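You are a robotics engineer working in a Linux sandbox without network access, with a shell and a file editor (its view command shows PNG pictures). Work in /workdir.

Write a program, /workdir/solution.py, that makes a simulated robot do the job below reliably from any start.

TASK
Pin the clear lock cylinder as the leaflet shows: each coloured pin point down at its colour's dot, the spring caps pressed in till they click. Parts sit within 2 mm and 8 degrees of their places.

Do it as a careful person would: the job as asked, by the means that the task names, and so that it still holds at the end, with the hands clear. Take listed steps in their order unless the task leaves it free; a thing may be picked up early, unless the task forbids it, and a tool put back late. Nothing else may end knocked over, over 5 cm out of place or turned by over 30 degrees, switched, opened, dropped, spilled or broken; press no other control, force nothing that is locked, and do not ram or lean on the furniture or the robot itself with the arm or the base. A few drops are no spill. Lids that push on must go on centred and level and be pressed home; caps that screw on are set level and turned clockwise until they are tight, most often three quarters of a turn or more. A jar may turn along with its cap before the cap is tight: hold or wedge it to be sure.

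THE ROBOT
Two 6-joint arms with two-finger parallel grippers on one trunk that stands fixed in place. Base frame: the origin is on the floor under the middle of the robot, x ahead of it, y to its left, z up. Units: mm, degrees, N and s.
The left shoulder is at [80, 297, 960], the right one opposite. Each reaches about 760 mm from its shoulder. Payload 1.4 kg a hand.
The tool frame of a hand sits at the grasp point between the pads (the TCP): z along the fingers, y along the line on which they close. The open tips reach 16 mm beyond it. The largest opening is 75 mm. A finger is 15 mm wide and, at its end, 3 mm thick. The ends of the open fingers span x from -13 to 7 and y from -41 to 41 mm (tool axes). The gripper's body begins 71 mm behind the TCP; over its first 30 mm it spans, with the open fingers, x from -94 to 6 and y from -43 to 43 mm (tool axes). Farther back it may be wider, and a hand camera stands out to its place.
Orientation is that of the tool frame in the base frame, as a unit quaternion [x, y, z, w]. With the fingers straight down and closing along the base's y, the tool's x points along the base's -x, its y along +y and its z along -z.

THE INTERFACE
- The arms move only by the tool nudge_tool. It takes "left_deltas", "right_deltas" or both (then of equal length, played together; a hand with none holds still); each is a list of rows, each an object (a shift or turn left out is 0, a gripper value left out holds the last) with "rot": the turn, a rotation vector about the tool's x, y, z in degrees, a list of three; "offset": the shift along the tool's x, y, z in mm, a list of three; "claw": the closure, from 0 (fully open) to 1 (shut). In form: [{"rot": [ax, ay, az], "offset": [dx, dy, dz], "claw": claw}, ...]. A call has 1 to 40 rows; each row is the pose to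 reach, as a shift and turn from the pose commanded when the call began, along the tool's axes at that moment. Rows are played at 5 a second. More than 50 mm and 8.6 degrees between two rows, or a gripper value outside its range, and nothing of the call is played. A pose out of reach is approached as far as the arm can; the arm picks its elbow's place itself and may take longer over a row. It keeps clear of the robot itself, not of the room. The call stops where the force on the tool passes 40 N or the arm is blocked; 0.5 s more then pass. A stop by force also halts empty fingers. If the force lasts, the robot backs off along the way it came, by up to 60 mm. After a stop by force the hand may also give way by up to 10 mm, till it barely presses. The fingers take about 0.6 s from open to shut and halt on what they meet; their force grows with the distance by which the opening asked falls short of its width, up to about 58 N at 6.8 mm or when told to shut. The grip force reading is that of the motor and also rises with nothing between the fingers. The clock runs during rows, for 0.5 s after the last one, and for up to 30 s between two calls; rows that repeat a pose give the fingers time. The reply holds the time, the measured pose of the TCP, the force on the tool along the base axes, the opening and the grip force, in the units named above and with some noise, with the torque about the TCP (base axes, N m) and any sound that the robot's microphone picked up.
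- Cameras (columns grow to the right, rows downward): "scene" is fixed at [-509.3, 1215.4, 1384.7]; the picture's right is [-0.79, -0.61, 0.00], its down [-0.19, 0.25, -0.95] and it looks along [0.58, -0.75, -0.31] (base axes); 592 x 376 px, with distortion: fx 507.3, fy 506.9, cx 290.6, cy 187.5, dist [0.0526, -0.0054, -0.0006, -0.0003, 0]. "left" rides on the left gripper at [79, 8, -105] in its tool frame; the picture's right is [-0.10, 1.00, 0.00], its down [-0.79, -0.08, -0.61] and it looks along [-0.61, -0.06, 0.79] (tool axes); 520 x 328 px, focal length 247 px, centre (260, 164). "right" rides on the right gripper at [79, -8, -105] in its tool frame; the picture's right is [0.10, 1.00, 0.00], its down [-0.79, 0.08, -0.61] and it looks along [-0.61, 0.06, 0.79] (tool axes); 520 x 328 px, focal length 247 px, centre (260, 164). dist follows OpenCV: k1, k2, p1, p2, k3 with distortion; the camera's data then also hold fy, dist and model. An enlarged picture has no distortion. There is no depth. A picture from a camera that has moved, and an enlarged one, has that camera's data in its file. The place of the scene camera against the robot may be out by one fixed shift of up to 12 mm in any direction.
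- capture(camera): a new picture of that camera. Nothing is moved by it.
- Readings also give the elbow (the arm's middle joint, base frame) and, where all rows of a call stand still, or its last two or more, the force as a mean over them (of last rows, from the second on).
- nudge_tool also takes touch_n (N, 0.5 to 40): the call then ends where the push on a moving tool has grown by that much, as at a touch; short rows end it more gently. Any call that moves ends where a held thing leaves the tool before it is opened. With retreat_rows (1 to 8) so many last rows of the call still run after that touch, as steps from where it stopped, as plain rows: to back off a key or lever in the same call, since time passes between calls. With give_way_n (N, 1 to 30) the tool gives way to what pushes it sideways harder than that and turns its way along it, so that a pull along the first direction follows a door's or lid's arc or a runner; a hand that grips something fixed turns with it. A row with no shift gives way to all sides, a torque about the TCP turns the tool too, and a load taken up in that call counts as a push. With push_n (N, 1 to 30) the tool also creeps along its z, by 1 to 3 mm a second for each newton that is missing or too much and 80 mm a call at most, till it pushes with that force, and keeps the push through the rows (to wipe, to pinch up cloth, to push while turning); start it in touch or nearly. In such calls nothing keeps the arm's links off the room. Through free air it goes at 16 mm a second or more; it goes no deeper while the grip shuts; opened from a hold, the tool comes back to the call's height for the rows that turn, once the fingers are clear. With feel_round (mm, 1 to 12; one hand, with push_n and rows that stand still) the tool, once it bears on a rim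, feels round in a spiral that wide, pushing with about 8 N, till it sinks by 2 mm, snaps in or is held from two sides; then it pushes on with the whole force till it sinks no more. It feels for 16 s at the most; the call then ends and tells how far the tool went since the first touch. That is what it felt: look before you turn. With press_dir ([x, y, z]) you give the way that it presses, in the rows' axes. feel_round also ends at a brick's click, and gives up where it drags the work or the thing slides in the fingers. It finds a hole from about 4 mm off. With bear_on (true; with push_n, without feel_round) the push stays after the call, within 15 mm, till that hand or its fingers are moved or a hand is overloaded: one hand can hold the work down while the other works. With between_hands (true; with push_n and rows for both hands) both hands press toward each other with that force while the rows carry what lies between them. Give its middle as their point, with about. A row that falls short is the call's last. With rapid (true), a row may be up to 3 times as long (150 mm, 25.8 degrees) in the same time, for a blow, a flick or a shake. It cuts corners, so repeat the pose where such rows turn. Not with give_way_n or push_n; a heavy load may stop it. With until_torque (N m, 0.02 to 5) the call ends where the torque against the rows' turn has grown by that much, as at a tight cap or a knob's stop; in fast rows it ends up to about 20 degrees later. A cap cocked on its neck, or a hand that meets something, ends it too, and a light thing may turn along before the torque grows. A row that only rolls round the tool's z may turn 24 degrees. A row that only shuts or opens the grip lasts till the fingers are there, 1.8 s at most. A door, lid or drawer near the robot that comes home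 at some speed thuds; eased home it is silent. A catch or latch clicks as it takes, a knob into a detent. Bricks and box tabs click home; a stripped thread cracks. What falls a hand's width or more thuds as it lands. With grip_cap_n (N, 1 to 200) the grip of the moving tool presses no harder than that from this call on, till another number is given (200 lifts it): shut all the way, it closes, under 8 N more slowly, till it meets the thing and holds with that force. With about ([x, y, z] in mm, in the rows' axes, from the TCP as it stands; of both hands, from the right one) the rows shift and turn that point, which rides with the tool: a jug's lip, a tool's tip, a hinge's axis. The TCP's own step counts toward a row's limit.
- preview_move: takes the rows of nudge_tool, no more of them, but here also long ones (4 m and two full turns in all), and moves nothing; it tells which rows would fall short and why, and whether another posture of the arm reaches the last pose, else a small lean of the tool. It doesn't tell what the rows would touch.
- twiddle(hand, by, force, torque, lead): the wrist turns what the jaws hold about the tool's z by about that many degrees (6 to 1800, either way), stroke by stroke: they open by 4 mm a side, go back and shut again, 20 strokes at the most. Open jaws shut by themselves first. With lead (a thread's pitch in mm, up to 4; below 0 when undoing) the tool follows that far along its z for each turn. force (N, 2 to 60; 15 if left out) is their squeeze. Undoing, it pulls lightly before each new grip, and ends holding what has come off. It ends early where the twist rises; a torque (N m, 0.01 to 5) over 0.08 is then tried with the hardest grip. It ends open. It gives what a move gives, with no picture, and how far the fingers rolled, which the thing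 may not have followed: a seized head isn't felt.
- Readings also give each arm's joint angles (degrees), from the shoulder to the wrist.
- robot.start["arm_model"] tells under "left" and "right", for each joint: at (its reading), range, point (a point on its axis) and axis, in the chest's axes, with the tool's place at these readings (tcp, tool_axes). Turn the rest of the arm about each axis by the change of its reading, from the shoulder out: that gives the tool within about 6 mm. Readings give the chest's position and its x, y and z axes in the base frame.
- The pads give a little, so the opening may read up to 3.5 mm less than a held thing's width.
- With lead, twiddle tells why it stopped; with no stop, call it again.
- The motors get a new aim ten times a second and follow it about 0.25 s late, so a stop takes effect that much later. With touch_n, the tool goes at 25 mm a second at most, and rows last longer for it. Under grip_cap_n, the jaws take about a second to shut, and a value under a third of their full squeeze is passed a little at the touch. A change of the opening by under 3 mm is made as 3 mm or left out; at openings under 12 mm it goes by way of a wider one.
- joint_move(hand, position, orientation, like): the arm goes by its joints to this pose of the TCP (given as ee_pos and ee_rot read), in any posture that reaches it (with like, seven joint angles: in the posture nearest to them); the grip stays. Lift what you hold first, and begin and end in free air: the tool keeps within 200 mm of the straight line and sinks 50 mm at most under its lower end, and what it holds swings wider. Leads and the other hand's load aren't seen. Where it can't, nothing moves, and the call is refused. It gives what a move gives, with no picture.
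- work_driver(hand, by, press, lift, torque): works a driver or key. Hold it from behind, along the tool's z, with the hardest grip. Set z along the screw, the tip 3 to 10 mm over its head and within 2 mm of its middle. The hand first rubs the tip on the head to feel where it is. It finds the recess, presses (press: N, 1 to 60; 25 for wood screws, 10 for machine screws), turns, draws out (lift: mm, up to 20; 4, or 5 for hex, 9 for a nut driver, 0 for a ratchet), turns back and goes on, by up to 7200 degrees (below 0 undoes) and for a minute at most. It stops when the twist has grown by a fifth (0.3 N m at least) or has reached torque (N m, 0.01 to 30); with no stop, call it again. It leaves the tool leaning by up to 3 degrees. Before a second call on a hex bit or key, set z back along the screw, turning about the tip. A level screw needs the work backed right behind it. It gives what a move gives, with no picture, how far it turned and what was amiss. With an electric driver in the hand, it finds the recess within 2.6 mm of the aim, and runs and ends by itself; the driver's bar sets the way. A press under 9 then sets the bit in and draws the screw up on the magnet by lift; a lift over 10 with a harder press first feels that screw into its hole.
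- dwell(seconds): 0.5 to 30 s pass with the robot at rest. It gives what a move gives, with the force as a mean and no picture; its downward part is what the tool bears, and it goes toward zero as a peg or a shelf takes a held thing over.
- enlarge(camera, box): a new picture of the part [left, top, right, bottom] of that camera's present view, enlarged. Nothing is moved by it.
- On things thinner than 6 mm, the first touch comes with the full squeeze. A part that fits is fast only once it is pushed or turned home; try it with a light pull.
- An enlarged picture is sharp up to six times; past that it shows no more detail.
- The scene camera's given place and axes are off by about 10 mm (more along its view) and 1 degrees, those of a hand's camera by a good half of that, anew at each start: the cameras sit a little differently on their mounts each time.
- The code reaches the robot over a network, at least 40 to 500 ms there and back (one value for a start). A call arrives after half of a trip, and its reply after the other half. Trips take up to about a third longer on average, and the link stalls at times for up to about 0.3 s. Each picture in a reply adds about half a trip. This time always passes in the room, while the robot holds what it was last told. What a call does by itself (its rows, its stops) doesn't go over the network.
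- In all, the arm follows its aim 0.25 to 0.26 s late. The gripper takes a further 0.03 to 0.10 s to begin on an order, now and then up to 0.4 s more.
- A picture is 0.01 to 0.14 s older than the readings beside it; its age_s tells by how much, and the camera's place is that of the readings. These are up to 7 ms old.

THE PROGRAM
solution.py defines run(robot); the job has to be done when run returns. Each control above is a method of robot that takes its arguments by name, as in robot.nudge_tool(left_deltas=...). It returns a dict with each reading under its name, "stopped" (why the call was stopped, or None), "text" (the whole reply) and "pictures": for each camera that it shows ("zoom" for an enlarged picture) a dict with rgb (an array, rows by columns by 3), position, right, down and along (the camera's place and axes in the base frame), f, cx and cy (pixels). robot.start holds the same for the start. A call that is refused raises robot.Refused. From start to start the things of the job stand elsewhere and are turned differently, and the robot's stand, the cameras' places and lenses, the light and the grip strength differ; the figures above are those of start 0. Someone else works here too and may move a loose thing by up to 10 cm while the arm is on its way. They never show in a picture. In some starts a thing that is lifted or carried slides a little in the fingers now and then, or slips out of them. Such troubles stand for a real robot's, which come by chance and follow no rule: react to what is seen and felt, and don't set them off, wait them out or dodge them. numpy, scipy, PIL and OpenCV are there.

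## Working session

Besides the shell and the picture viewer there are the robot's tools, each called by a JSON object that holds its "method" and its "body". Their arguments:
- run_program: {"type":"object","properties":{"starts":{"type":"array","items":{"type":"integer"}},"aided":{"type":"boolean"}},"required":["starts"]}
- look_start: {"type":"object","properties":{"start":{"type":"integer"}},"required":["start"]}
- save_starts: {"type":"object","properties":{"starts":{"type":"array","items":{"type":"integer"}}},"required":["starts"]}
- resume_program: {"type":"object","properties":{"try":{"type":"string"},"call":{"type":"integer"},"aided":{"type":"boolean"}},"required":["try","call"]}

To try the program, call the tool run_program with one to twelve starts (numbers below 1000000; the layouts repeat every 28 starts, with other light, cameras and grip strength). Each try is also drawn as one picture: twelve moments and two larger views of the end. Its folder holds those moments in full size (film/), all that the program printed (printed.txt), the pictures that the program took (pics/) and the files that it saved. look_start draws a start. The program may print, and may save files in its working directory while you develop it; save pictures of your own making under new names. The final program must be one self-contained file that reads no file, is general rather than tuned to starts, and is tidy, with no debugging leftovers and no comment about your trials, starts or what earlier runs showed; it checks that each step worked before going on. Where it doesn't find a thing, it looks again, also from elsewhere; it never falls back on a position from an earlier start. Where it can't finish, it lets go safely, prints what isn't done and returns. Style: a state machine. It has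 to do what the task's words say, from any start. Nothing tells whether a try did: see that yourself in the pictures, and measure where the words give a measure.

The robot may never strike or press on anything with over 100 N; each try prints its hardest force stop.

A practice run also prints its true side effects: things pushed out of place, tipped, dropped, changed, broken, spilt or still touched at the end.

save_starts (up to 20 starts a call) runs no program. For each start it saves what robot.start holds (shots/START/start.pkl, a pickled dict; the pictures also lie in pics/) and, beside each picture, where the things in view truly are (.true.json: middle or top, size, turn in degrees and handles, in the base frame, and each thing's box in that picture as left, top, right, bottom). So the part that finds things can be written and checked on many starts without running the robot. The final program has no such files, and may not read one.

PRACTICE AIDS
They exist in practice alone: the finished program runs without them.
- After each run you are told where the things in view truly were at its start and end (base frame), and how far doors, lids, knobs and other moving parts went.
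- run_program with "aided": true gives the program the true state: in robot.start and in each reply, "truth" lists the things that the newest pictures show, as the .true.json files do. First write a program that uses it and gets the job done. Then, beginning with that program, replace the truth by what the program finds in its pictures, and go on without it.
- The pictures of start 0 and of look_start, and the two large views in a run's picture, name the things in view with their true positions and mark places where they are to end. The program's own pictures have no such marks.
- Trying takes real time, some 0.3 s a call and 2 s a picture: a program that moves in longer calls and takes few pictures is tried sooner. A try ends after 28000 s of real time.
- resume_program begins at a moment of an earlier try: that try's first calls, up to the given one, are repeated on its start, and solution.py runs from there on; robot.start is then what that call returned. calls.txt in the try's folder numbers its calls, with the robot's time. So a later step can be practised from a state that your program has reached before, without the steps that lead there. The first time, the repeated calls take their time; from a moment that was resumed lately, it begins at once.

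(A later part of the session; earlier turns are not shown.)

```bash
cd /workdir; df -h . | tail -1; du -sh runs/044_start1008; ls -la runs/044_start1008 | head -20; head -c 6000 runs/044_start1008/out.txt | cut -c1-220
```

```text
/dev/vda        252G   34G   48G  42% /
7.2G	runs/044_start1008
total 3791764
drwxr-xr-x   5 agent agent       4096 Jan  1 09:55 .
drwxr-xr-x 161 agent agent       4096 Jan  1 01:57 ..
-rw-r--r--   1 agent agent     772925 Jan  1  1970 calls.txt
drwxr-xr-x   2 agent agent       4096 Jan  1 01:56 ck
drwxr-xr-x   2 agent agent       4096 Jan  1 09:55 film
-rw-r--r--   1 agent agent    1603487 Jan  1  1970 film.png
-rw-r--r--   1 agent agent   41913607 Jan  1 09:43 log.pk
-rw-r--r--   1 agent agent     337680 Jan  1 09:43 out.txt
drwxr-xr-x   2 agent agent    1105920 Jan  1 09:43 pics
-rw-r--r--   1 agent agent          0 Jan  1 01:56 printed.txt
-rw-r--r--   1 agent agent     128201 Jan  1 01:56 solution.py
-rw-r--r--   1 agent agent 3836859581 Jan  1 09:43 views.pk
#0 == wake t=0
#8   loc left OK 0.7 [-0.2  5.8  0.1] lock [-0.1 -0.1 -0. ]
#10   loc left OK 0.84 [-1.   1.9 -4. ] lock [-0.1 -0.1 -0. ]
#12   loc left OK 0.84 [ 0.9 -0.4 -0.3] lock [-0.2 -0.  -0. ]
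#14   loc left OK 0.76 [-0.3 -0.5 -1.2] lock [-0.2 -0.  -0. ]
#16   loc left OK 0.81 [ 0.3 -0.1 -0.6] lock [-0.3 -0.3  0. ]
#18   loc left OK 0.69 [-0.4 -0.2 -1.7] lock [-0.1 -0.2  0. ]
#20   loc left OK 0.78 [ 0.2 -0.1  0. ] lock [-0.1 -0.2 -0. ]
#31   loc right OK 0.44 [ 5.   6.7 -4.3] lock [-0.1 -0.2 -0. ]
#33   loc right OK 0.57 [ 1.2 11.   1.4] lock [-0.3 -0.2 -0. ]
#35   loc right OK 0.42 [-2.4  0.6  2.2] lock [-0.  -0.4  0.1]
#37   loc right OK 0.52 [-2.6 -6.4  7. ] lock [-0.2 -0.4  0.1]
#39   loc right OK 0.5 [-1.3 -0.8  6.5] lock [-0.3 -0.3  0.1]
#41   loc right OK 0.48 [-4.3  0.3  3.1] lock [-0.1 -0.6  0.2]
#43   loc right OK 0.49 [ 1.1 -1.6  1.1] lock [-0.2 -0.8  0.3]
#49   loc right FAIL 0.43 [-0. -0. -0.] lock [-0.2 -0.8  0.3]
#55   loc right OK 0.46 [-0.2  0.5  0.2] lock [-0.2 -0.7  0.3]
#61   loc right OK 0.45 [ 0.4  0.6 -0.4] lock [-0.4 -1.   0.3]
#67   loc right OK 0.63 [-1.2  1.1  1.1] lock [-0.5 -0.9  0.3]
#73   loc right OK 0.54 [ 1.6 -1.2  1.2] lock [-0.5 -0.9  0.3]
#79   loc right OK 0.45 [ 0.9 -0.4  1.6] lock [-0.5 -0.9  0.3]
#85   loc right OK 0.67 [-2.5 -4.3  7.9] lock [-0.4  0.9 -0.2]
#91   loc right OK 0.48 [-0.4  0.1  0.2] lock [-0.4  1.1 -0.2]
#97   loc right FAIL 0.5 [-0. -0. -0.] lock [-0.4  1.1 -0.2]
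#103   loc right OK 0.49 [-0.7 -0.4  0.8] lock [-1.   1.2 -0.2]
#109   loc right OK 0.56 [-1.  -0.4  1.9] lock [-1.   1.7 -0.2]
#115   loc right OK 0.55 [-1.6  2.3  1.5] lock [-0.9  1.2 -0.1]
#121   loc right OK 0.41 [-1.6  1.6  0.3] lock [-0.9  1.1 -0.1]
#127   loc right OK 0.42 [-1.5  1.1 -0.4] lock [-0.9  1.1 -0.1]
#133   loc right OK 0.43 [-1.7  0.9  0.1] lock [-0.8  1.  -0. ]
#139   loc right OK 0.58 [0.5 0.7 1.6] lock [-1.   1.  -0.1]
#145   loc right OK 0.61 [-2.7 -3.9  8. ] lock [-1.  -0.   0.2]
#151   loc right OK 0.49 [-1.6  1.4 -0.2] lock [-0.8 -0.1  0.2]
#157   loc right OK 0.46 [-0.2 -0.1  0.4] lock [-0.8 -0.2  0.2]
#163   loc right OK 0.5 [0.3 0.2 0.8] lock [-1.1 -0.2  0.2]
#169   loc right FAIL 0.49 [-0. -0. -0.] lock [-1.1 -0.2  0.2]
#175   loc right OK 0.56 [-3.7  2.1  3.7] lock [-2.3  6.4  0.9]
#181   loc right OK 0.5 [-1.7  1.2 -0.1] lock [-2.3  6.4  0.9]
#187   loc right OK 0.55 [-4.4  1.1  1.8] lock [-1.1  0.6  0.4]
#193   loc right OK 0.54 [-0.5  0.1 -0.5] lock [-1.3  0.7  0.3]
#199   loc right OK 0.59 [-0.3  0.2  0.1] lock [-1.3  0.6  0.3]
#205   loc right OK 0.51 [-0.5  0.5  0.1] lock [-1.2  0.5  0.3]
#211   loc right OK 0.58 [-3.8 -1.1  2.5] lock [-1.7 -3.8 -1.3]
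#217   loc right OK 0.48 [ 1.  -0.4  0.3] lock [-1.6 -3.9 -1.3]
#223   loc right FAIL 0.43 [-0. -0. -0.] lock [-1.6 -3.9 -1.3]
#229   loc right OK 0.49 [ 0.9 -0.8  0.5] lock [-1.6 -3.4 -1.3]
#235   loc right FAIL 0.48 [-0. -0. -0.] lock [-1.6 -3.4 -1.3]
#241   loc right OK 0.44 [-1.1 -0.8 -0.2] lock [-1.6 -3.2 -1.3]
#247   loc right OK 0.52 [-0.1  0.2  0.5] lock [-1.5 -2.3 -1.4]
#253   loc right OK 0.53 [-2.1  0.3 -0.4] lock [-1.5 -2.6 -1.2]
#259   loc right OK 0.49 [-0.6 -0.  -0.3] lock [-1.5 -2.5 -1.2]
#265   loc right OK 0.59 [-2.8 -3.1  5.9] lock [-0.2 -3.6 -0.3]
#271   loc right OK 0.54 [-2.7 -1.7  2.4] lock [-2.5 -3.2  0.9]
#277   loc right OK 0.49 [ 0.8 -2.2  0.8] lock [-2.5 -3.1  0.9]
#283   loc right OK 0.42 [-0.6  1.5  0.2] lock [-2.5 -3.2  0.9]
#289   loc right OK 0.52 [ 0.2 -1.2 -0.2] lock [-2.1 -2.8  0.8]
#295   loc right OK 0.47 [-0.4 -1.2 -0.3] lock [-2.4 -2.6  0.7]
#301   loc right OK 0.41 [-0.1  0.3  0.4] lock [-2.1 -2.5  0.7]
#307   loc right OK 0.55 [-1.1 -2.4  3. ] lock [-7.6  1.6 -0.8]
#313   loc right OK 0.73 [-1.5  1.7  7.6] lock [-0.5  5.9 -0.3]
#319   loc right OK 0.54 [-0.8  0.1  0.9] lock [-0.6  5.7 -0.3]
#325   loc right OK 0.51 [0.9 0.8 1.3] lock [-0.9  5.4 -0.3]
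#331   loc right OK 0.43 [-0.6  0.7  0.3] lock [-0.9  5.1 -0.2]
#337   loc right OK 0.49 [ 0.8 -1.1  0.2] lock [-0.9  5.1 -0.2]
#343   loc right OK 0.53 [-0.5  0.5  0.2] lock [-0.9  5.1 -0.2]
#349   loc right OK 0.63 [-0.1 -1.1  3.9] lock [-1.5 -2.  -0.8]
#355   loc right OK 0.53 [-0.8 -0.6  0. ] lock [-1.5 -2.2 -0.8]
#361   loc right OK 0.61 [ 1.5 -0.3  0.4] lock [-1.5 -2.2 -0.8]
#367   loc right OK 0.48 [ 3.1 -2.9 -0. ] lock [-1.  -2.  -0.8]
#373   loc right OK 0.49 [ 1.2 -2.2  0.4] lock [-1.7 -1.6 -0.8]
#379   loc right OK 0.48 [ 0.4 -0.1  0.5] lock [-1.7 -1.7 -0.8]
#385   loc right OK 0.6 [0.1 0.1 0.6] lock [-1.8 -1.5 -0.8]
#391   loc right OK 0.47 [ 1.9 -0.3  0.1] lock [-1.8 -1.5 -0.8]
#397   loc right OK 0.5 [ 0.3 -0.9  0. ] lock [-1.3 -1.2 -0.7]
#403   loc right OK 0.61 [0.2 0.4 0.6] lock [-1.4 -0.3 -0.8]
#409   loc right OK 0.64 [-2.8 -4.7  4.2] lock [-1.3 -1.6 -0.4]
#415   loc right OK 0.57 [-2.  -0.2 -0.1] lock [-1.4 -1.9 -0.3]
#421   loc right OK 0.5 [ 0.2 -0.3  0.2] lock [-1.5 -1.7 -0.4]
#427   loc right OK 0.66 [-1.3  0.3  5.7] lock [-0.   5.4 -0.3]
#433   loc right OK 0.66 [-4.8  3.1  5.4] lock [-0.6  7.4  0.1]
#439   loc right OK 0.56 [0.8 0.8 3. ] lock [-0.4  7.6  0. ]
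#445   loc right OK 0.6 [-1.4  2.6  5.6] lock [-1.4  8.6  0.6]
#451   loc right OK 0.52 [-5.1  3.2  4.2] lock [-1.6  7.1 -0.1]
#457   loc right OK 0.46 [0.1 0.7 1. ] lock [-1.8  7.1 -0. ]
#463   loc right OK 0.49 [-1.6  1.8 -0.6] lock [-1.8  7.  -0. ]
#469   loc right OK 0.59 [ 0.9 -0.6  0.3] lock [-1.9  7.1 -0. ]
#475   loc right OK 0.53 [-2.6  2.7  2.4] lock [-1.3  4.8  0.4]
#481   loc right OK 0.53 [ 1.2 -0.2  0.6] lock [-1.2  4.7  0.4]
#487   loc right OK 0.47 [ 0.3 -0.5  0.6] lock [-1.1  4.6  0.4]
#493   loc right OK 0.6 [-0.3  1.3  1.5] lock [-1.3  3.9  0.5]
#499   loc right OK 0.43 [1.5 0.6 0. ] lock [-1.2  3.6  0.5]
#505   loc right OK 0.41 [ 1.1 -0.   0. ] lock [-1.3  3.6  0.5]
#511   loc right OK 0.48 [ 0.2 -0.7  1.9] lock [-1.5  2.9  0.5]
#517   loc right OK 0.61 [-2.9  1.8  5.5] lock [-0.7  6.8  0.2]
#523   loc right OK 0.47 [-1.4  3.2  0.8] lock [-0.4  6.6  0.3]
#529   loc right OK 0.81 [-4.  -3.1  7.
```

```bash
cd /workdir; cat src/h_job.py
```

```text
# ---------------------------------------------------------------- the job

KIT = collections.Counter(core=1, key=1, driver=6, cap=6, **dict.fromkeys(PIN_LENGTH, 1))
BENCH_MIDDLE = np.array([-50, 100, 0])
MOST_SETBACKS = 12                                  # in a row, with no part fitted in between


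class Job:
    """The state machine. Each state is a method that returns the next one."""

    def __init__(self, robot):
        self.robot = robot
        self.arms = [Arm(robot, 'left'), Arm(robot, 'right')]
        self.arms[0].other, self.arms[1].other = self.arms[::-1]
        self.rng = np.random.default_rng(1)
        self.loose = []                             # parts whose places are known, not yet fitted
        self.seated = {}                            # core and key, once they are in
        self.stacks = [[] for _ in CHAMBERS]        # what each chamber holds
        self.clicked = set()                        # chambers whose caps are home
        self.dots = None                            # each chamber's colour
        self.last_seen = None                       # where a part went missing
        self.ghosts = []                            # parts that were not where they seemed to be
        self.pending = None                         # the state that a setback must not skip
        self.arm = self.part = self.plan = self.site = self.goal = self.gap = None
        self.layer = self.tries = self.setbacks = 0

    # ---- getting about

    def parts(self):
        return self.loose + [part.moved(Lock.frame) for part in sum(self.stacks, [*self.seated.values()])]

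    def rods(self, but=None):
        return (rods_of(part for part in self.parts() if part is not but)
                + body_rods(*[arm.root[:3, 3] for arm in self.arms]))

    def go(self, arm, q, gap=None):
        """Takes an arm to other joint readings by a free way, the other arm resting at home."""
        if joint_room(q) < -2:
            raise Trouble(f'the {arm.name} hand cannot reach')
        if q is not arm.home:
            self.park(arm.other)
        self.arm = arm
        if gap is not None and gap < arm.gap - 3:
            arm.grip(gap)
        rods = self.rods() + [(ball[:3], EZ, ball[3], ball[3] + 10) for ball in arm.other.balls()]
        balls = np.vstack([hand_balls(width) for width in {arm.gap, arm.gap if gap is None else gap}])
        if arm.held:
            balls = np.vstack([balls, carried(arm.held.frame, arm.held.balls())])

        def room(path):
            return clearance(np.array([np.vstack([carried(arm.tool(at), balls), link_balls(arm.root, at)])
                                       for at in path]), rods)

        if not arm.travel(*arm.route(q, room), gap=gap):
            raise Trouble(f'the {arm.name} arm was stopped on its way')

    def park(self, arm):
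        if np.abs(arm.q - arm.home).max() > 5:
            self.go(arm, arm.home)

    def peer(self, point, sight, distance):
        """Brings the camera that suits best to look at a point along a direction."""
        def fault(eyes):
            return 100 * norm(unit(point - eyes) - unit(sight))

        places = [(arm, viewpoint(arm, point, distance, fault, self.rods())) for arm in self.arms]
        arm, q = min(places, key=lambda place: fault(apply(place[0].tool(place[1]), place[0].lens[:3, 3]))
                     + 20 * (place[0] is not self.arm))
        self.go(arm, q)
        return arm

    def watch(self, arm, *sights):
        """Close-ups, each given as (point, span), with the hand's place corrected by them."""
        views = arm.at_rest(lambda: [arm.snap(), *itertools.starmap(arm.close_up, sights)])
        arm.locate(views, self.rods() + (arm.load().rods() if arm.held else []))
        return views[1:]

    # ---- finding the kit and the hands' true places

    def find_kit(self, arm):
        ahead = -25 * arm.side
        if arm.other.in_kit is not None:
            ahead = heading(apply(arm.other.shoulder @ inv(arm.other.root), (-90, 40, 0)) - arm.shoulder[:3, 3])
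        for posture, sweep in itertools.product(((22, 88, 76), (5, 100, 72), (30, 70, 70)), (0, -15, 15)):
            arm.travel(np.array([ahead + sweep * arm.side, *posture, 0, 0]))
            view = arm.snap()
            view.camera = shifted(arm.shoulder @ forward(arm.q) @ arm.mount, -BENCH_HEIGHT * EZ)
            camera = find_kit(view)
            if camera is not None:
                arm.in_kit = shifted(arm.shoulder, camera[:3, 3] - view.eye - BENCH_HEIGHT * EZ)
                x, information, *_ = fit_camera([view], camera, np.diag([1, 1, 1, .2, .2, .2])**2)
                arm.learn(camera @ twist(x), information)
                return
        raise Trouble(f'the {arm.name} camera does not find the kit')

    def calibrate(self, arm):
        """Looks at the kit from ever more different postures, then at the fingers."""
        rng, matched = np.random.default_rng(0), 0
        for _ in range(20000):
            target = rng.uniform((-120, 100 * arm.side, MAT_Z), (0, 160 + 100 * arm.side, MAT_Z))
            axes = attitude(rng.uniform(-100, 100), rng.uniform(-25, 25), rng.normal() * 12)
            sight, lens = axes @ (-.45, 0, .89), axes @ arm.mount[:3, 3]
            distance = (rng.uniform(180, 215) + lens[2] - MAT_Z) / sight[2]
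            q = arm.solve(pose(axes, target + sight * distance - lens))
            if joint_room(q) > 2 and q[2] < 135 and abs(q[4]) < 40 and np.abs(q - arm.q).max() < 25 + 20 * matched:
                arm.travel(q)
                matched += arm.locate([arm.at_rest(arm.snap)])
                if matched >= 7:
                    arm.learn_fingers()
                    if arm.knows_fingers:
                        return
        raise Trouble(f'the {arm.name} hand cannot be calibrated')

    def wake(self):
        for arm in self.arms:
            arm.anchor()
            arm.travel(arm.home, gap=0)
        for arm in self.arms:
            if not arm.knows_fingers:
                self.find_kit(arm)
                self.calibrate(arm)
                arm.travel(arm.home, gap=0)
        return self.survey

    # ---- finding the parts

    def overlook(self, count, middle, spread):
        """Views down on the bench, most of them round a place."""
        spots = bench_spots(30)
        weights = 1 / (1 + (norm(spots[:, :2] - middle[:2]) / spread)**4)
        views = []
        for arm, q in vantages(self.arms, spots, weights, count, self.rng):
            self.go(arm, q, gap=0)
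            views.append(arm.at_rest(arm.panorama))
            arm.locate(views[-1:], self.rods())
        return views

    def missing(self):
        return KIT - collections.Counter(part.kind for part in self.parts())

    def forget(self, part):
        """Has a part looked for anew, doubting what was taken for it."""
        self.loose.remove(part)
        self.ghosts.append(part)

    def survey(self):
        """Looks for the missing parts: first where one was last seen, then all over the bench."""
        rounds, views = [(11, BENCH_MIDDLE, 400, .2)], []
        if self.last_seen is not None and len(self.ghosts) < 2:
            rounds[:0] = [(3, self.last_seen, 80, .37), (3, self.last_seen, 160, .35)]
        self.last_seen = None
        for count, middle, spread, least in rounds:
            if not self.missing():
                break
            views += self.overlook(count, middle, spread)
            candidates = [(score - .08 * sum(overlap(part, ghost) for ghost in self.ghosts), part)
                          for score, part in Search(views).candidates(self.missing(), middle, 1.7 * spread)]
            self.loose += [refit(part, views, 1)[0]
                           for part in select(candidates, self.missing(), self.parts(), least)]
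        return self.rescue if self.dots else self.read_dots

    def read_dots(self):
        middle, views = Lock.to_kit([DOT_X, np.mean(CHAMBERS), DOT_Z]), []
        for sight in ((1, 0, -.8), (1, .6, -1.5), (1, -.6, -.5)):
            views += self.watch(self.peer(middle, sight, 230), (middle, 90))
            order, margin = dot_colours(views)
            if margin > .25:
                self.dots = order
                return self.rescue
        raise Trouble('the dots cannot be read')

    # ---- taking a part

    def kind_for(self, chamber):
        return (self.dots[chamber], 'driver', 'cap')[self.layer]

    def due(self):
        """The kinds and sites of which one is to be done next, by the leaflet's order."""
        for kind in ('core', 'key'):
            if kind not in self.seated:
                return [(kind, bore_site(kind))]
        self.layer = min(*map(len, self.stacks), 2)
        return [(self.kind_for(k), hole_site(k))
                for k, stack in enumerate(self.stacks) if len(stack) == self.layer]

    def rescue(self):
        """Plans to stand a cap in the rack that leans on the board's edge and could roll off the bench."""
        holes = [hole for hole in range(len(CHAMBERS), len(CHAMBERS + RACK))
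                 if all(norm(part.middle - mouth_of(hole)) > 15 for part in self.loose)]
        for part in self.loose if self.setbacks < 4 and not self.seated else []:
            if part.kind == 'cap' and .2 < abs(part.axis[2]) < .98:
                source = site_of(part)
                plans = [best_plan(self.arms, 'cap', source, hole_site(hole), self.rods(part), EASY + 8)
                         for hole in holes]
                if any(plans):
                    self.part, self.plan = part, min(filter(None, plans), key=lambda plan: plan.cost)
                    return self.approach
        return self.choose

    def choose(self):
        """Settles on a part and a plan for it: straight to its site, or by way of a better place."""
        due, options = self.due(), []
        self.pending, self.tries = None, 0
        if not due or self.setbacks >= MOST_SETBACKS:
            return self.finish
        for part in sorted(self.loose, key=lambda part: (part.axis[2] > .9) == (part.kind == 'cap')):
            sites = sorted((site for kind, site in due if kind == part.kind),
                           key=lambda site: abs(site.frames[0, 1, 3] - part.middle[1]))
            source = site_of(part)
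            for site in sites[:1] + sites[1:][-1:]:
                plan = best_plan(self.arms, part.kind, source, site, self.rods(part), HOPELESS)
                options.append((plan.cost if plan else HOPELESS, plan, part, source, site))
                if options[-1][0] < EASY:
                    self.part, self.plan = part, plan
                    return self.approach
        for cost, plan, part, source, site in sorted(options, key=lambda option: option[0]):
            if cost > EASY + 8:
                plan = relay_plan(self.arms, part.kind, source, site, self.rods(part),
                                  cost - 2 if plan else 2 * cost, self.rng) or plan
            if plan:
                self.part, self.plan = part, plan
                return self.approach
        for part in {option[2] for option in options}:
            self.forget(part)
        if 'key' in self.seated:
            self.pending = self.inspect
        raise Trouble(f'no {due[0][0]} is found within reach')

    def approach(self):
        """Brings the open fingers over the part and makes sure of how it lies."""
        arm, part, pick = self.plan.arm, self.part, self.plan.pick
        self.go(arm, arm.solve(backed(pick.tool, site_of(part).approach[2])), pick.gap)
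        found = confirm(part, self.watch(arm, *sights_of(part)), self.rods(part))
        if found is None:
            self.forget(part)
            self.last_seen = part.middle
            raise Trouble(f'the {part.kind} is not where it was seen')
        change = found.frame @ inv(part.frame)
        if part.small:
            change = pose(swing(part.axis, found.axis), found.middle) @ pose(at=-part.middle)
        much = norm(found.middle - part.middle) > 4 or norm(turn_of(change)) > 10
        part.frame, self.goal = found.frame, change @ pick.tool
        if much:
            raise Trouble(f'the {part.kind} lies otherwise than was thought')
        return self.grasp

    def grasp(self):
        arm, part, grip = self.arm, self.part, self.plan.grip
        around = opened(self.goal, (self.plan.pick.gap - grip.width) * part.small)
        above = backed(around, .8 * site_of(part).approach[2])
        if norm(arm.miss(above, 9 * EZ)[:2]) > 2.5:
            arm.glide(above, 6)
            arm.trim(above, 9 * EZ, (2, 2, 4), 3, 2)
        if not arm.glide(around, 6) or arm.miss(around, 9 * EZ)[2] < -5:
            raise Trouble(f'the fingers cannot get down to the {part.kind}')
        arm.trim(around, 9 * EZ, (1, 1, 1), 2)
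        if around[2, 3] > self.goal[2, 3] + .7:
            arm.glide(self.goal)
        held = Part(part.kind, inv(arm.tool()) @ self.goal @ inv(grip.frame))
        arm.grip(0)
        if not max(grip.width - 7, 2) < arm.gap < grip.width + 2:
            arm.grip(self.plan.pick.gap)
            raise Trouble(f'the fingers missed the {part.kind}')
        self.loose.remove(part)
        arm.held, self.site = squared(held), self.plan.site
        width = arm.gap
        arm.glide(shifted(self.goal, site_of(part).approach), 6)
        if part.small and arm.gap < width - 2:
            arm.glide(shifted(self.goal, 2 * EZ), 6)
            self.gap, self.last_seen = self.plan.pick.gap, part.middle
            self.let_go(above)
            raise Trouble(f'the {part.kind} slid in the fingers and was put back')
        return self.carry

    def gauge(self):
        """Finds how the held part sits in the fingers, and by how much that has changed."""
        arm, before = self.arm, self.arm.held
        if self.site.name == 'hole':
            self.watch(arm, (mouth_of(self.site.hole), 70))
        else:
            self.watch(arm)
        views = [arm.close_up(*sight) for sight in sights_of(arm.load())]
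        found = fit_in_hand(before, arm.tool(), views)
        if found is None and self.site.name != 'mat':
            raise Trouble(f'the {before.kind} is not seen in the fingers')
        arm.held = found or before
        return angle(arm.held.axis, before.axis) + norm(arm.held.middle - before.middle)

    def carry(self):
        """Takes the held part to where its way into the site begins."""
        arm, site = self.arm, self.site
        for _ in range(3):
            stand = site.release(arm, self.plan.grip._replace(frame=inv(arm.held.frame)), self.rods())
            self.goal, self.gap = stand.tool @ arm.held.frame, stand.gap
            self.go(arm, arm.solve(shifted(stand.tool, site.approach)))
            if self.gauge() < 8:
                break
        return dict(bore=self.slide_in, hole=self.drop_in, mat=self.lay_down)[site.name]

    # ---- letting it go where it belongs

    def let_go(self, clear):
        """Opens the fingers and takes the hand to a pose clear of the part."""
        self.arm.held = None
        self.arm.grip(self.gap)
        self.arm.glide(clear, 6)

    def fitted(self, check):
        """Notes that a part has gone in, and which state is to make sure of it."""
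        self.pending, self.ghosts, self.setbacks = check, [], 0
        for arm in self.arms:
            arm.shunned, arm.sounds = [], ''

    def lay_down(self):
        arm = self.arm
        tool = self.goal @ inv(arm.held.frame)
        arm.glide(shifted(tool, 3 * EZ), 6)
        arm.trim(shifted(tool, 2 * EZ), arm.held.middle, (3, 3, 1.5), 1.5, 3)
        arm.glide(shifted(tool, -.5 * EZ), 1)
        place = min(self.site.frames, key=lambda frame: np.abs(frame - self.goal).sum())
        self.loose.insert(0, Part(arm.held.kind, place))
        self.let_go(backed(arm.tool(), self.site.approach[2]))
        return self.choose

    def slide_in(self):
        """Feels the core into the housing, or the key into the core, and slides it along."""
        arm, kind = self.arm, self.arm.held.kind
        way, last = TRAVEL[kind], (inv(seat_of(kind)) @ self.goal)[2, 3]
        inward = Lock.frame[:3, 1]

        def short():
            return apply(inv(seat_of(kind)), arm.load().tip)[2]

        def tool(back):
            return seat_of(kind, back) @ inv(arm.held.frame)

        def feel(rest, push, sideways):
            toward = unit(arm.miss(tool(short()), nose)[:3])
            arm.lean(rest, nose, sweeping(push * inward, sideways * toward))

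        for _ in range(5):
            nose = apply(arm.held.frame, NOSE[kind])
            if short() > way + 20:
                arm.glide(tool(way + 12), 5)
            arm.trim(tool(way + 4), nose, (.7, 1.5, .8), .8, 4)
            arm.glide(tool(way - 2), 3)
            rest = arm.aim
            for sideways in (1.2, 1.6, 2, 2.4):
                if short() > way - 4:
                    feel(rest, 1.2, sideways)
            stalls, step = 3 * (short() > way - 3), 8
            while stalls < 3 and short() > last + 4:
                before = short()
                arm.glide(tool(max(before - step, last)), 5, push=arm.give(arm.q, nose, 1.5 * inward))
                if short() > before - 3:
                    feel(arm.aim, 1 + stalls, 2)
                stalls, step = (stalls + 1, 8) if short() > before - 3 else (0, min(step + 6, 20))
            if short() < max(last + 8, 35):
                break
            arm.glide(tool(way + 12), 5)
            self.gauge()
        else:
            raise Trouble(f'the {kind} does not go in')
        arm.glide(arm.tool(), 5)
        self.seated[kind] = arm.load().moved(inv(Lock.frame))
        self.fitted(self.check_seat)
        self.let_go(arm.tool() @ pose(at=-55 * EZ))
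        return self.push_home

    def push_home(self):
        """Pushes with the shut fingers on the end of the core, or of the key once that is in."""
        kind, part = list(self.seated.items())[-1]
        inward, short = Lock.frame[:3, 1], max(SEATED[kind][1] - part.tip[1], 0)
        arm, tool, pad = best_touch([self.arm, self.arm.other], apply(seat_of(kind), BUTT[kind]),
                                    -(short + 18) * inward, rods_of(self.loose))
        self.go(arm, arm.solve(shifted(tool, -(short + 18) * inward)), gap=0)
        arm.glide(shifted(tool, -2 * inward), 4, push=arm.give(arm.q, pad, inward))
        arm.lean(arm.aim, pad, (1 + .2 * min(self.tries, 3)) * np.r_[0:6, 5, 5, 3, 0][:, None] * inward)
        arm.glide(shifted(arm.tool(), -15 * inward), 5)
        self.seated = {kind: Part(kind, pose(ALONG_BORE, SEATED[kind])) for kind in self.seated}
        self.tries += 1
        return self.check_seat

    def check_seat(self):
        """Looks how far core and key are in."""
        def fit(guess, shift):
            return guess.fit(views, np.diag([.3, .5, 2 * shift, .1, .1, 3])**2)

        kind, last = list(self.seated.items())[-1]
        front = Lock.to_kit([LOCK_X, LOCK_FRONT - 20 + last.tip[1] - SEATED[kind][1], BORE_Z])
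        views = self.watch(self.peer(front, (1, .8, -1), 190), (front, 100))
        for part in self.seated.values():
            short = SEATED[part.kind][1] - part.tip[1]
            guesses = [Part(part.kind, seat_of(part.kind, short + more)) for more in (0, *range(-8, 72, 8))]
            found, share = best_fit(guesses[0], fit, guesses[1:], .6)
            if share > .35:
                part.frame = inv(Lock.frame) @ found.frame
        if share <= .35:
            self.last_seen, self.pending = Lock.to_kit(self.seated.pop(kind).middle), None
            raise Trouble(f'the {kind} is not seen in the lock')
        if all(abs(part.tip[1] - SEATED[part.kind][1]) < .9 + .3 * self.tries for part in self.seated.values()):
            return self.choose
        if self.tries > 3:
            self.pending = self.push_home
            raise Trouble(f'the {kind} does not go home')
        return self.push_home

    def drop_in(self):
        """Feels a pin or cap into the mouth of its hole, and lets it go there."""
        arm, hole = self.arm, self.site.hole
        out = unit((mouth_of(hole) - arm.root[:3, 3]) * (1, 1, 0))

        def height():
            return (arm.load().tip - mouth_of(hole))[2]

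        def astray():
            return norm((arm.load().tip - mouth_of(hole))[:2]) > 7

        def tool(above):
            return pose(self.goal[:3, :3], mouth_of(hole) + above * EZ + offset * out) @ inv(arm.held.frame)

        for offset in (-1, -2.5, .5, -1, -4, 2):
            arm.glide(tool(4), 4)
            arm.trim(tool(3), arm.held.tip, (.8, .8, 2), 1.5, 3)
            arm.glide(tool(-3), 2)
            for k in range(2):
                if height() > -5 and not astray():
                    share = np.linspace(0, 1, 13)[:, None]
                    round_about = (5 * np.cos(2 * np.pi * share) * out
                                   + 2.5 * np.sin(2 * np.pi * share) * np.cross(EZ, out))
                    arm.lean(arm.solve(tool(-1)), arm.held.tip, (k + .3 + share) / 3.3 * round_about - 3.5 * EZ)
            if height() < -3.6 and not astray():
                arm.glide(tool(-sink_of(inv(arm.held.frame))), 3)
                if height() < -4:
                    break
            arm.glide(shifted(arm.tool(), (3 - min(height(), 0)) * EZ), 4)
            arm.glide(tool(10), 4)
            if self.gauge() > 8:
                return self.carry
        else:
            raise Trouble(f'the {arm.held.kind} does not go into its hole')
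        if hole >= len(CHAMBERS):
            self.loose.append(Part('cap', pose(at=mouth_of(hole) - CAP_SHANK * EZ)))
            self.let_go(backed(arm.tool(), 25))
            return self.rescue
        self.stacks[hole].append(in_chamber(arm.held.kind, hole))
        self.fitted(self.inspect)
        self.let_go(backed(arm.tool(), 25))
        if self.unpressed():
            return self.press
        return self.inspect if len(set(map(len, self.stacks))) == 1 else self.choose

    def unpressed(self):
        return [k for k, stack in enumerate(self.stacks) if len(stack) == 3 and k not in self.clicked]

    def press(self):
        """Presses a cap with the shut fingertips, ever harder, till it clicks."""
        chamber = self.unpressed()[0]
        cap = self.stacks[chamber][-1]
        top = Lock.to_kit(cap.tip + (cap.length + 1) * EZ)
        arm, tool, pad = best_touch([self.arm, self.arm.other], top, -EZ, rods_of(self.loose))
        self.go(arm, arm.solve(shifted(tool, 15 * EZ)), gap=0)
        self.watch(arm, (top, 60))
        arm.glide(shifted(tool, 4 * EZ), 4)
        arm.trim(shifted(tool, 3 * EZ), pad, (1, 1, 2), 2)
        arm.glide(shifted(tool, -EZ), 2)
        for force in range(8, 33, 4):
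            centring = np.clip(.7 * arm.miss(tool, pad)[:3] * (1, 1, 0), -3, 3)
            growing = np.arange(force - 3 if force > 8 else 1, force + 1)[:, None]
            pressed = arm.lean(arm.solve(tool), pad, centring - growing * EZ)
            if not pressed or 'snap' in arm.sounds or norm(arm.miss(tool, pad)[:3] * (1, 1, .8)) > 6:
                break
        arm.lean(arm.q, pad, -np.linspace(force * pressed, 0, 6)[:, None] * EZ)
        arm.glide(shifted(tool, 20 * EZ))
        self.tries += 1
        if 'snap' not in arm.sounds:
            raise Trouble('a cap did not click')
        self.clicked.add(chamber)
        self.fitted(self.inspect)
        return self.inspect if len(set(map(len, self.stacks))) == 1 else self.choose

    def inspect(self):
        """Looks through the housing's side which chambers hold their part of the layer in work."""
        parts = [in_chamber(self.kind_for(k), k) for k in range(len(CHAMBERS))]
        middle, seen = Lock.to_kit(LOCK_MIDDLE + (95, 105, 125)[self.layer] * EZ), set(self.clicked)
        for sight in ((1, 0, -.6), (1, .4, -.5), (1, -.4, -.7)):
            views = self.watch(self.peer(middle, sight, 220), (middle + 27 * EY, 70), (middle - 27 * EY, 70))
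            seen |= {k for k, part in enumerate(parts) if seen_in_lock(part, views)}
            if seen >= {k for k, stack in enumerate(self.stacks) if len(stack) > self.layer}:
                break
        for k, stack in enumerate(self.stacks):
            stack[self.layer:] = [parts[k]] * (k in seen)
        return self.press if self.unpressed() and self.tries < 3 else self.survey

    # ---- when something goes wrong, and the end

    def recover(self):
        """Gets the hand clear, and what it holds laid down, and goes on from what is known."""
        arm, tired = self.arm, self.setbacks >= MOST_SETBACKS
        if arm is None:
            return self.finish if tired else self.wake
        arm.shunned.append(arm.tool())
        if arm.held:
            if self.setbacks > MOST_SETBACKS + 3:
                return self.abandon
            if arm.held.kind != 'key' or tired:
                self.site = refuge(arm.held.kind, self.rods(), self.rng)
            return self.carry
        if arm.lost:
            part, arm.lost = arm.lost, None
            self.last_seen = part.middle
            if self.seated and self.site.name == 'hole' and norm(part.tip - mouth_of(self.site.hole)) < 30:
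                self.pending = self.inspect
            if self.site.name == 'bore' and norm(part.tip - seat_of(part.kind)[:3, 3]) < TRAVEL[part.kind] - 10:
                self.seated[part.kind], self.pending = part.moved(inv(Lock.frame)), self.check_seat
        arm.travel(*arm.risen(arm.q, 40))
        return self.finish if tired else self.pending or self.survey

    def abandon(self):
        """Lowers a part that cannot be carried on till it meets something, and leaves it there."""
        arm, tool, rods = self.arm, self.arm.tool(), self.rods()
        self.gap = min(arm.gap + 10, FULL_GAP)
        balls = np.vstack([hand_balls(self.gap), carried(arm.held.frame, arm.held.balls())])
        while clearance(carried(tool, balls), rods) > 1 and joint_room(arm.solve(shifted(tool, -EZ))) > 0:
            tool = shifted(tool, -EZ)
        arm.glide(tool, 4)
        self.let_go(backed(tool, 30))
        return self.finish

    def finish(self):
        for arm in self.arms:
            if self.arm is None:
                arm.travel(arm.home)
            else:
                self.park(arm)

    def report(self):
        left = [f'the {kind} is not in' for kind in ('core', 'key') if kind not in self.seated]
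        for k, stack in enumerate(self.stacks):
            if k not in self.clicked:
                lacks = ('its key pin', 'its driver pin', 'its spring cap', 'the click of its cap')[len(stack)]
                left.append(f'chamber {k + 1} lacks {lacks}')
        print('Not done: ' + '; '.join(left) if left else 'The cylinder is pinned.')

    def run(self, state):
        while state:
            try:
                state = state()
            except (Trouble, self.robot.Refused) as trouble:
                print('Setback:', trouble)
                self.setbacks += 1
                state = self.recover if self.setbacks < MOST_SETBACKS + 8 else None
        self.report()
```

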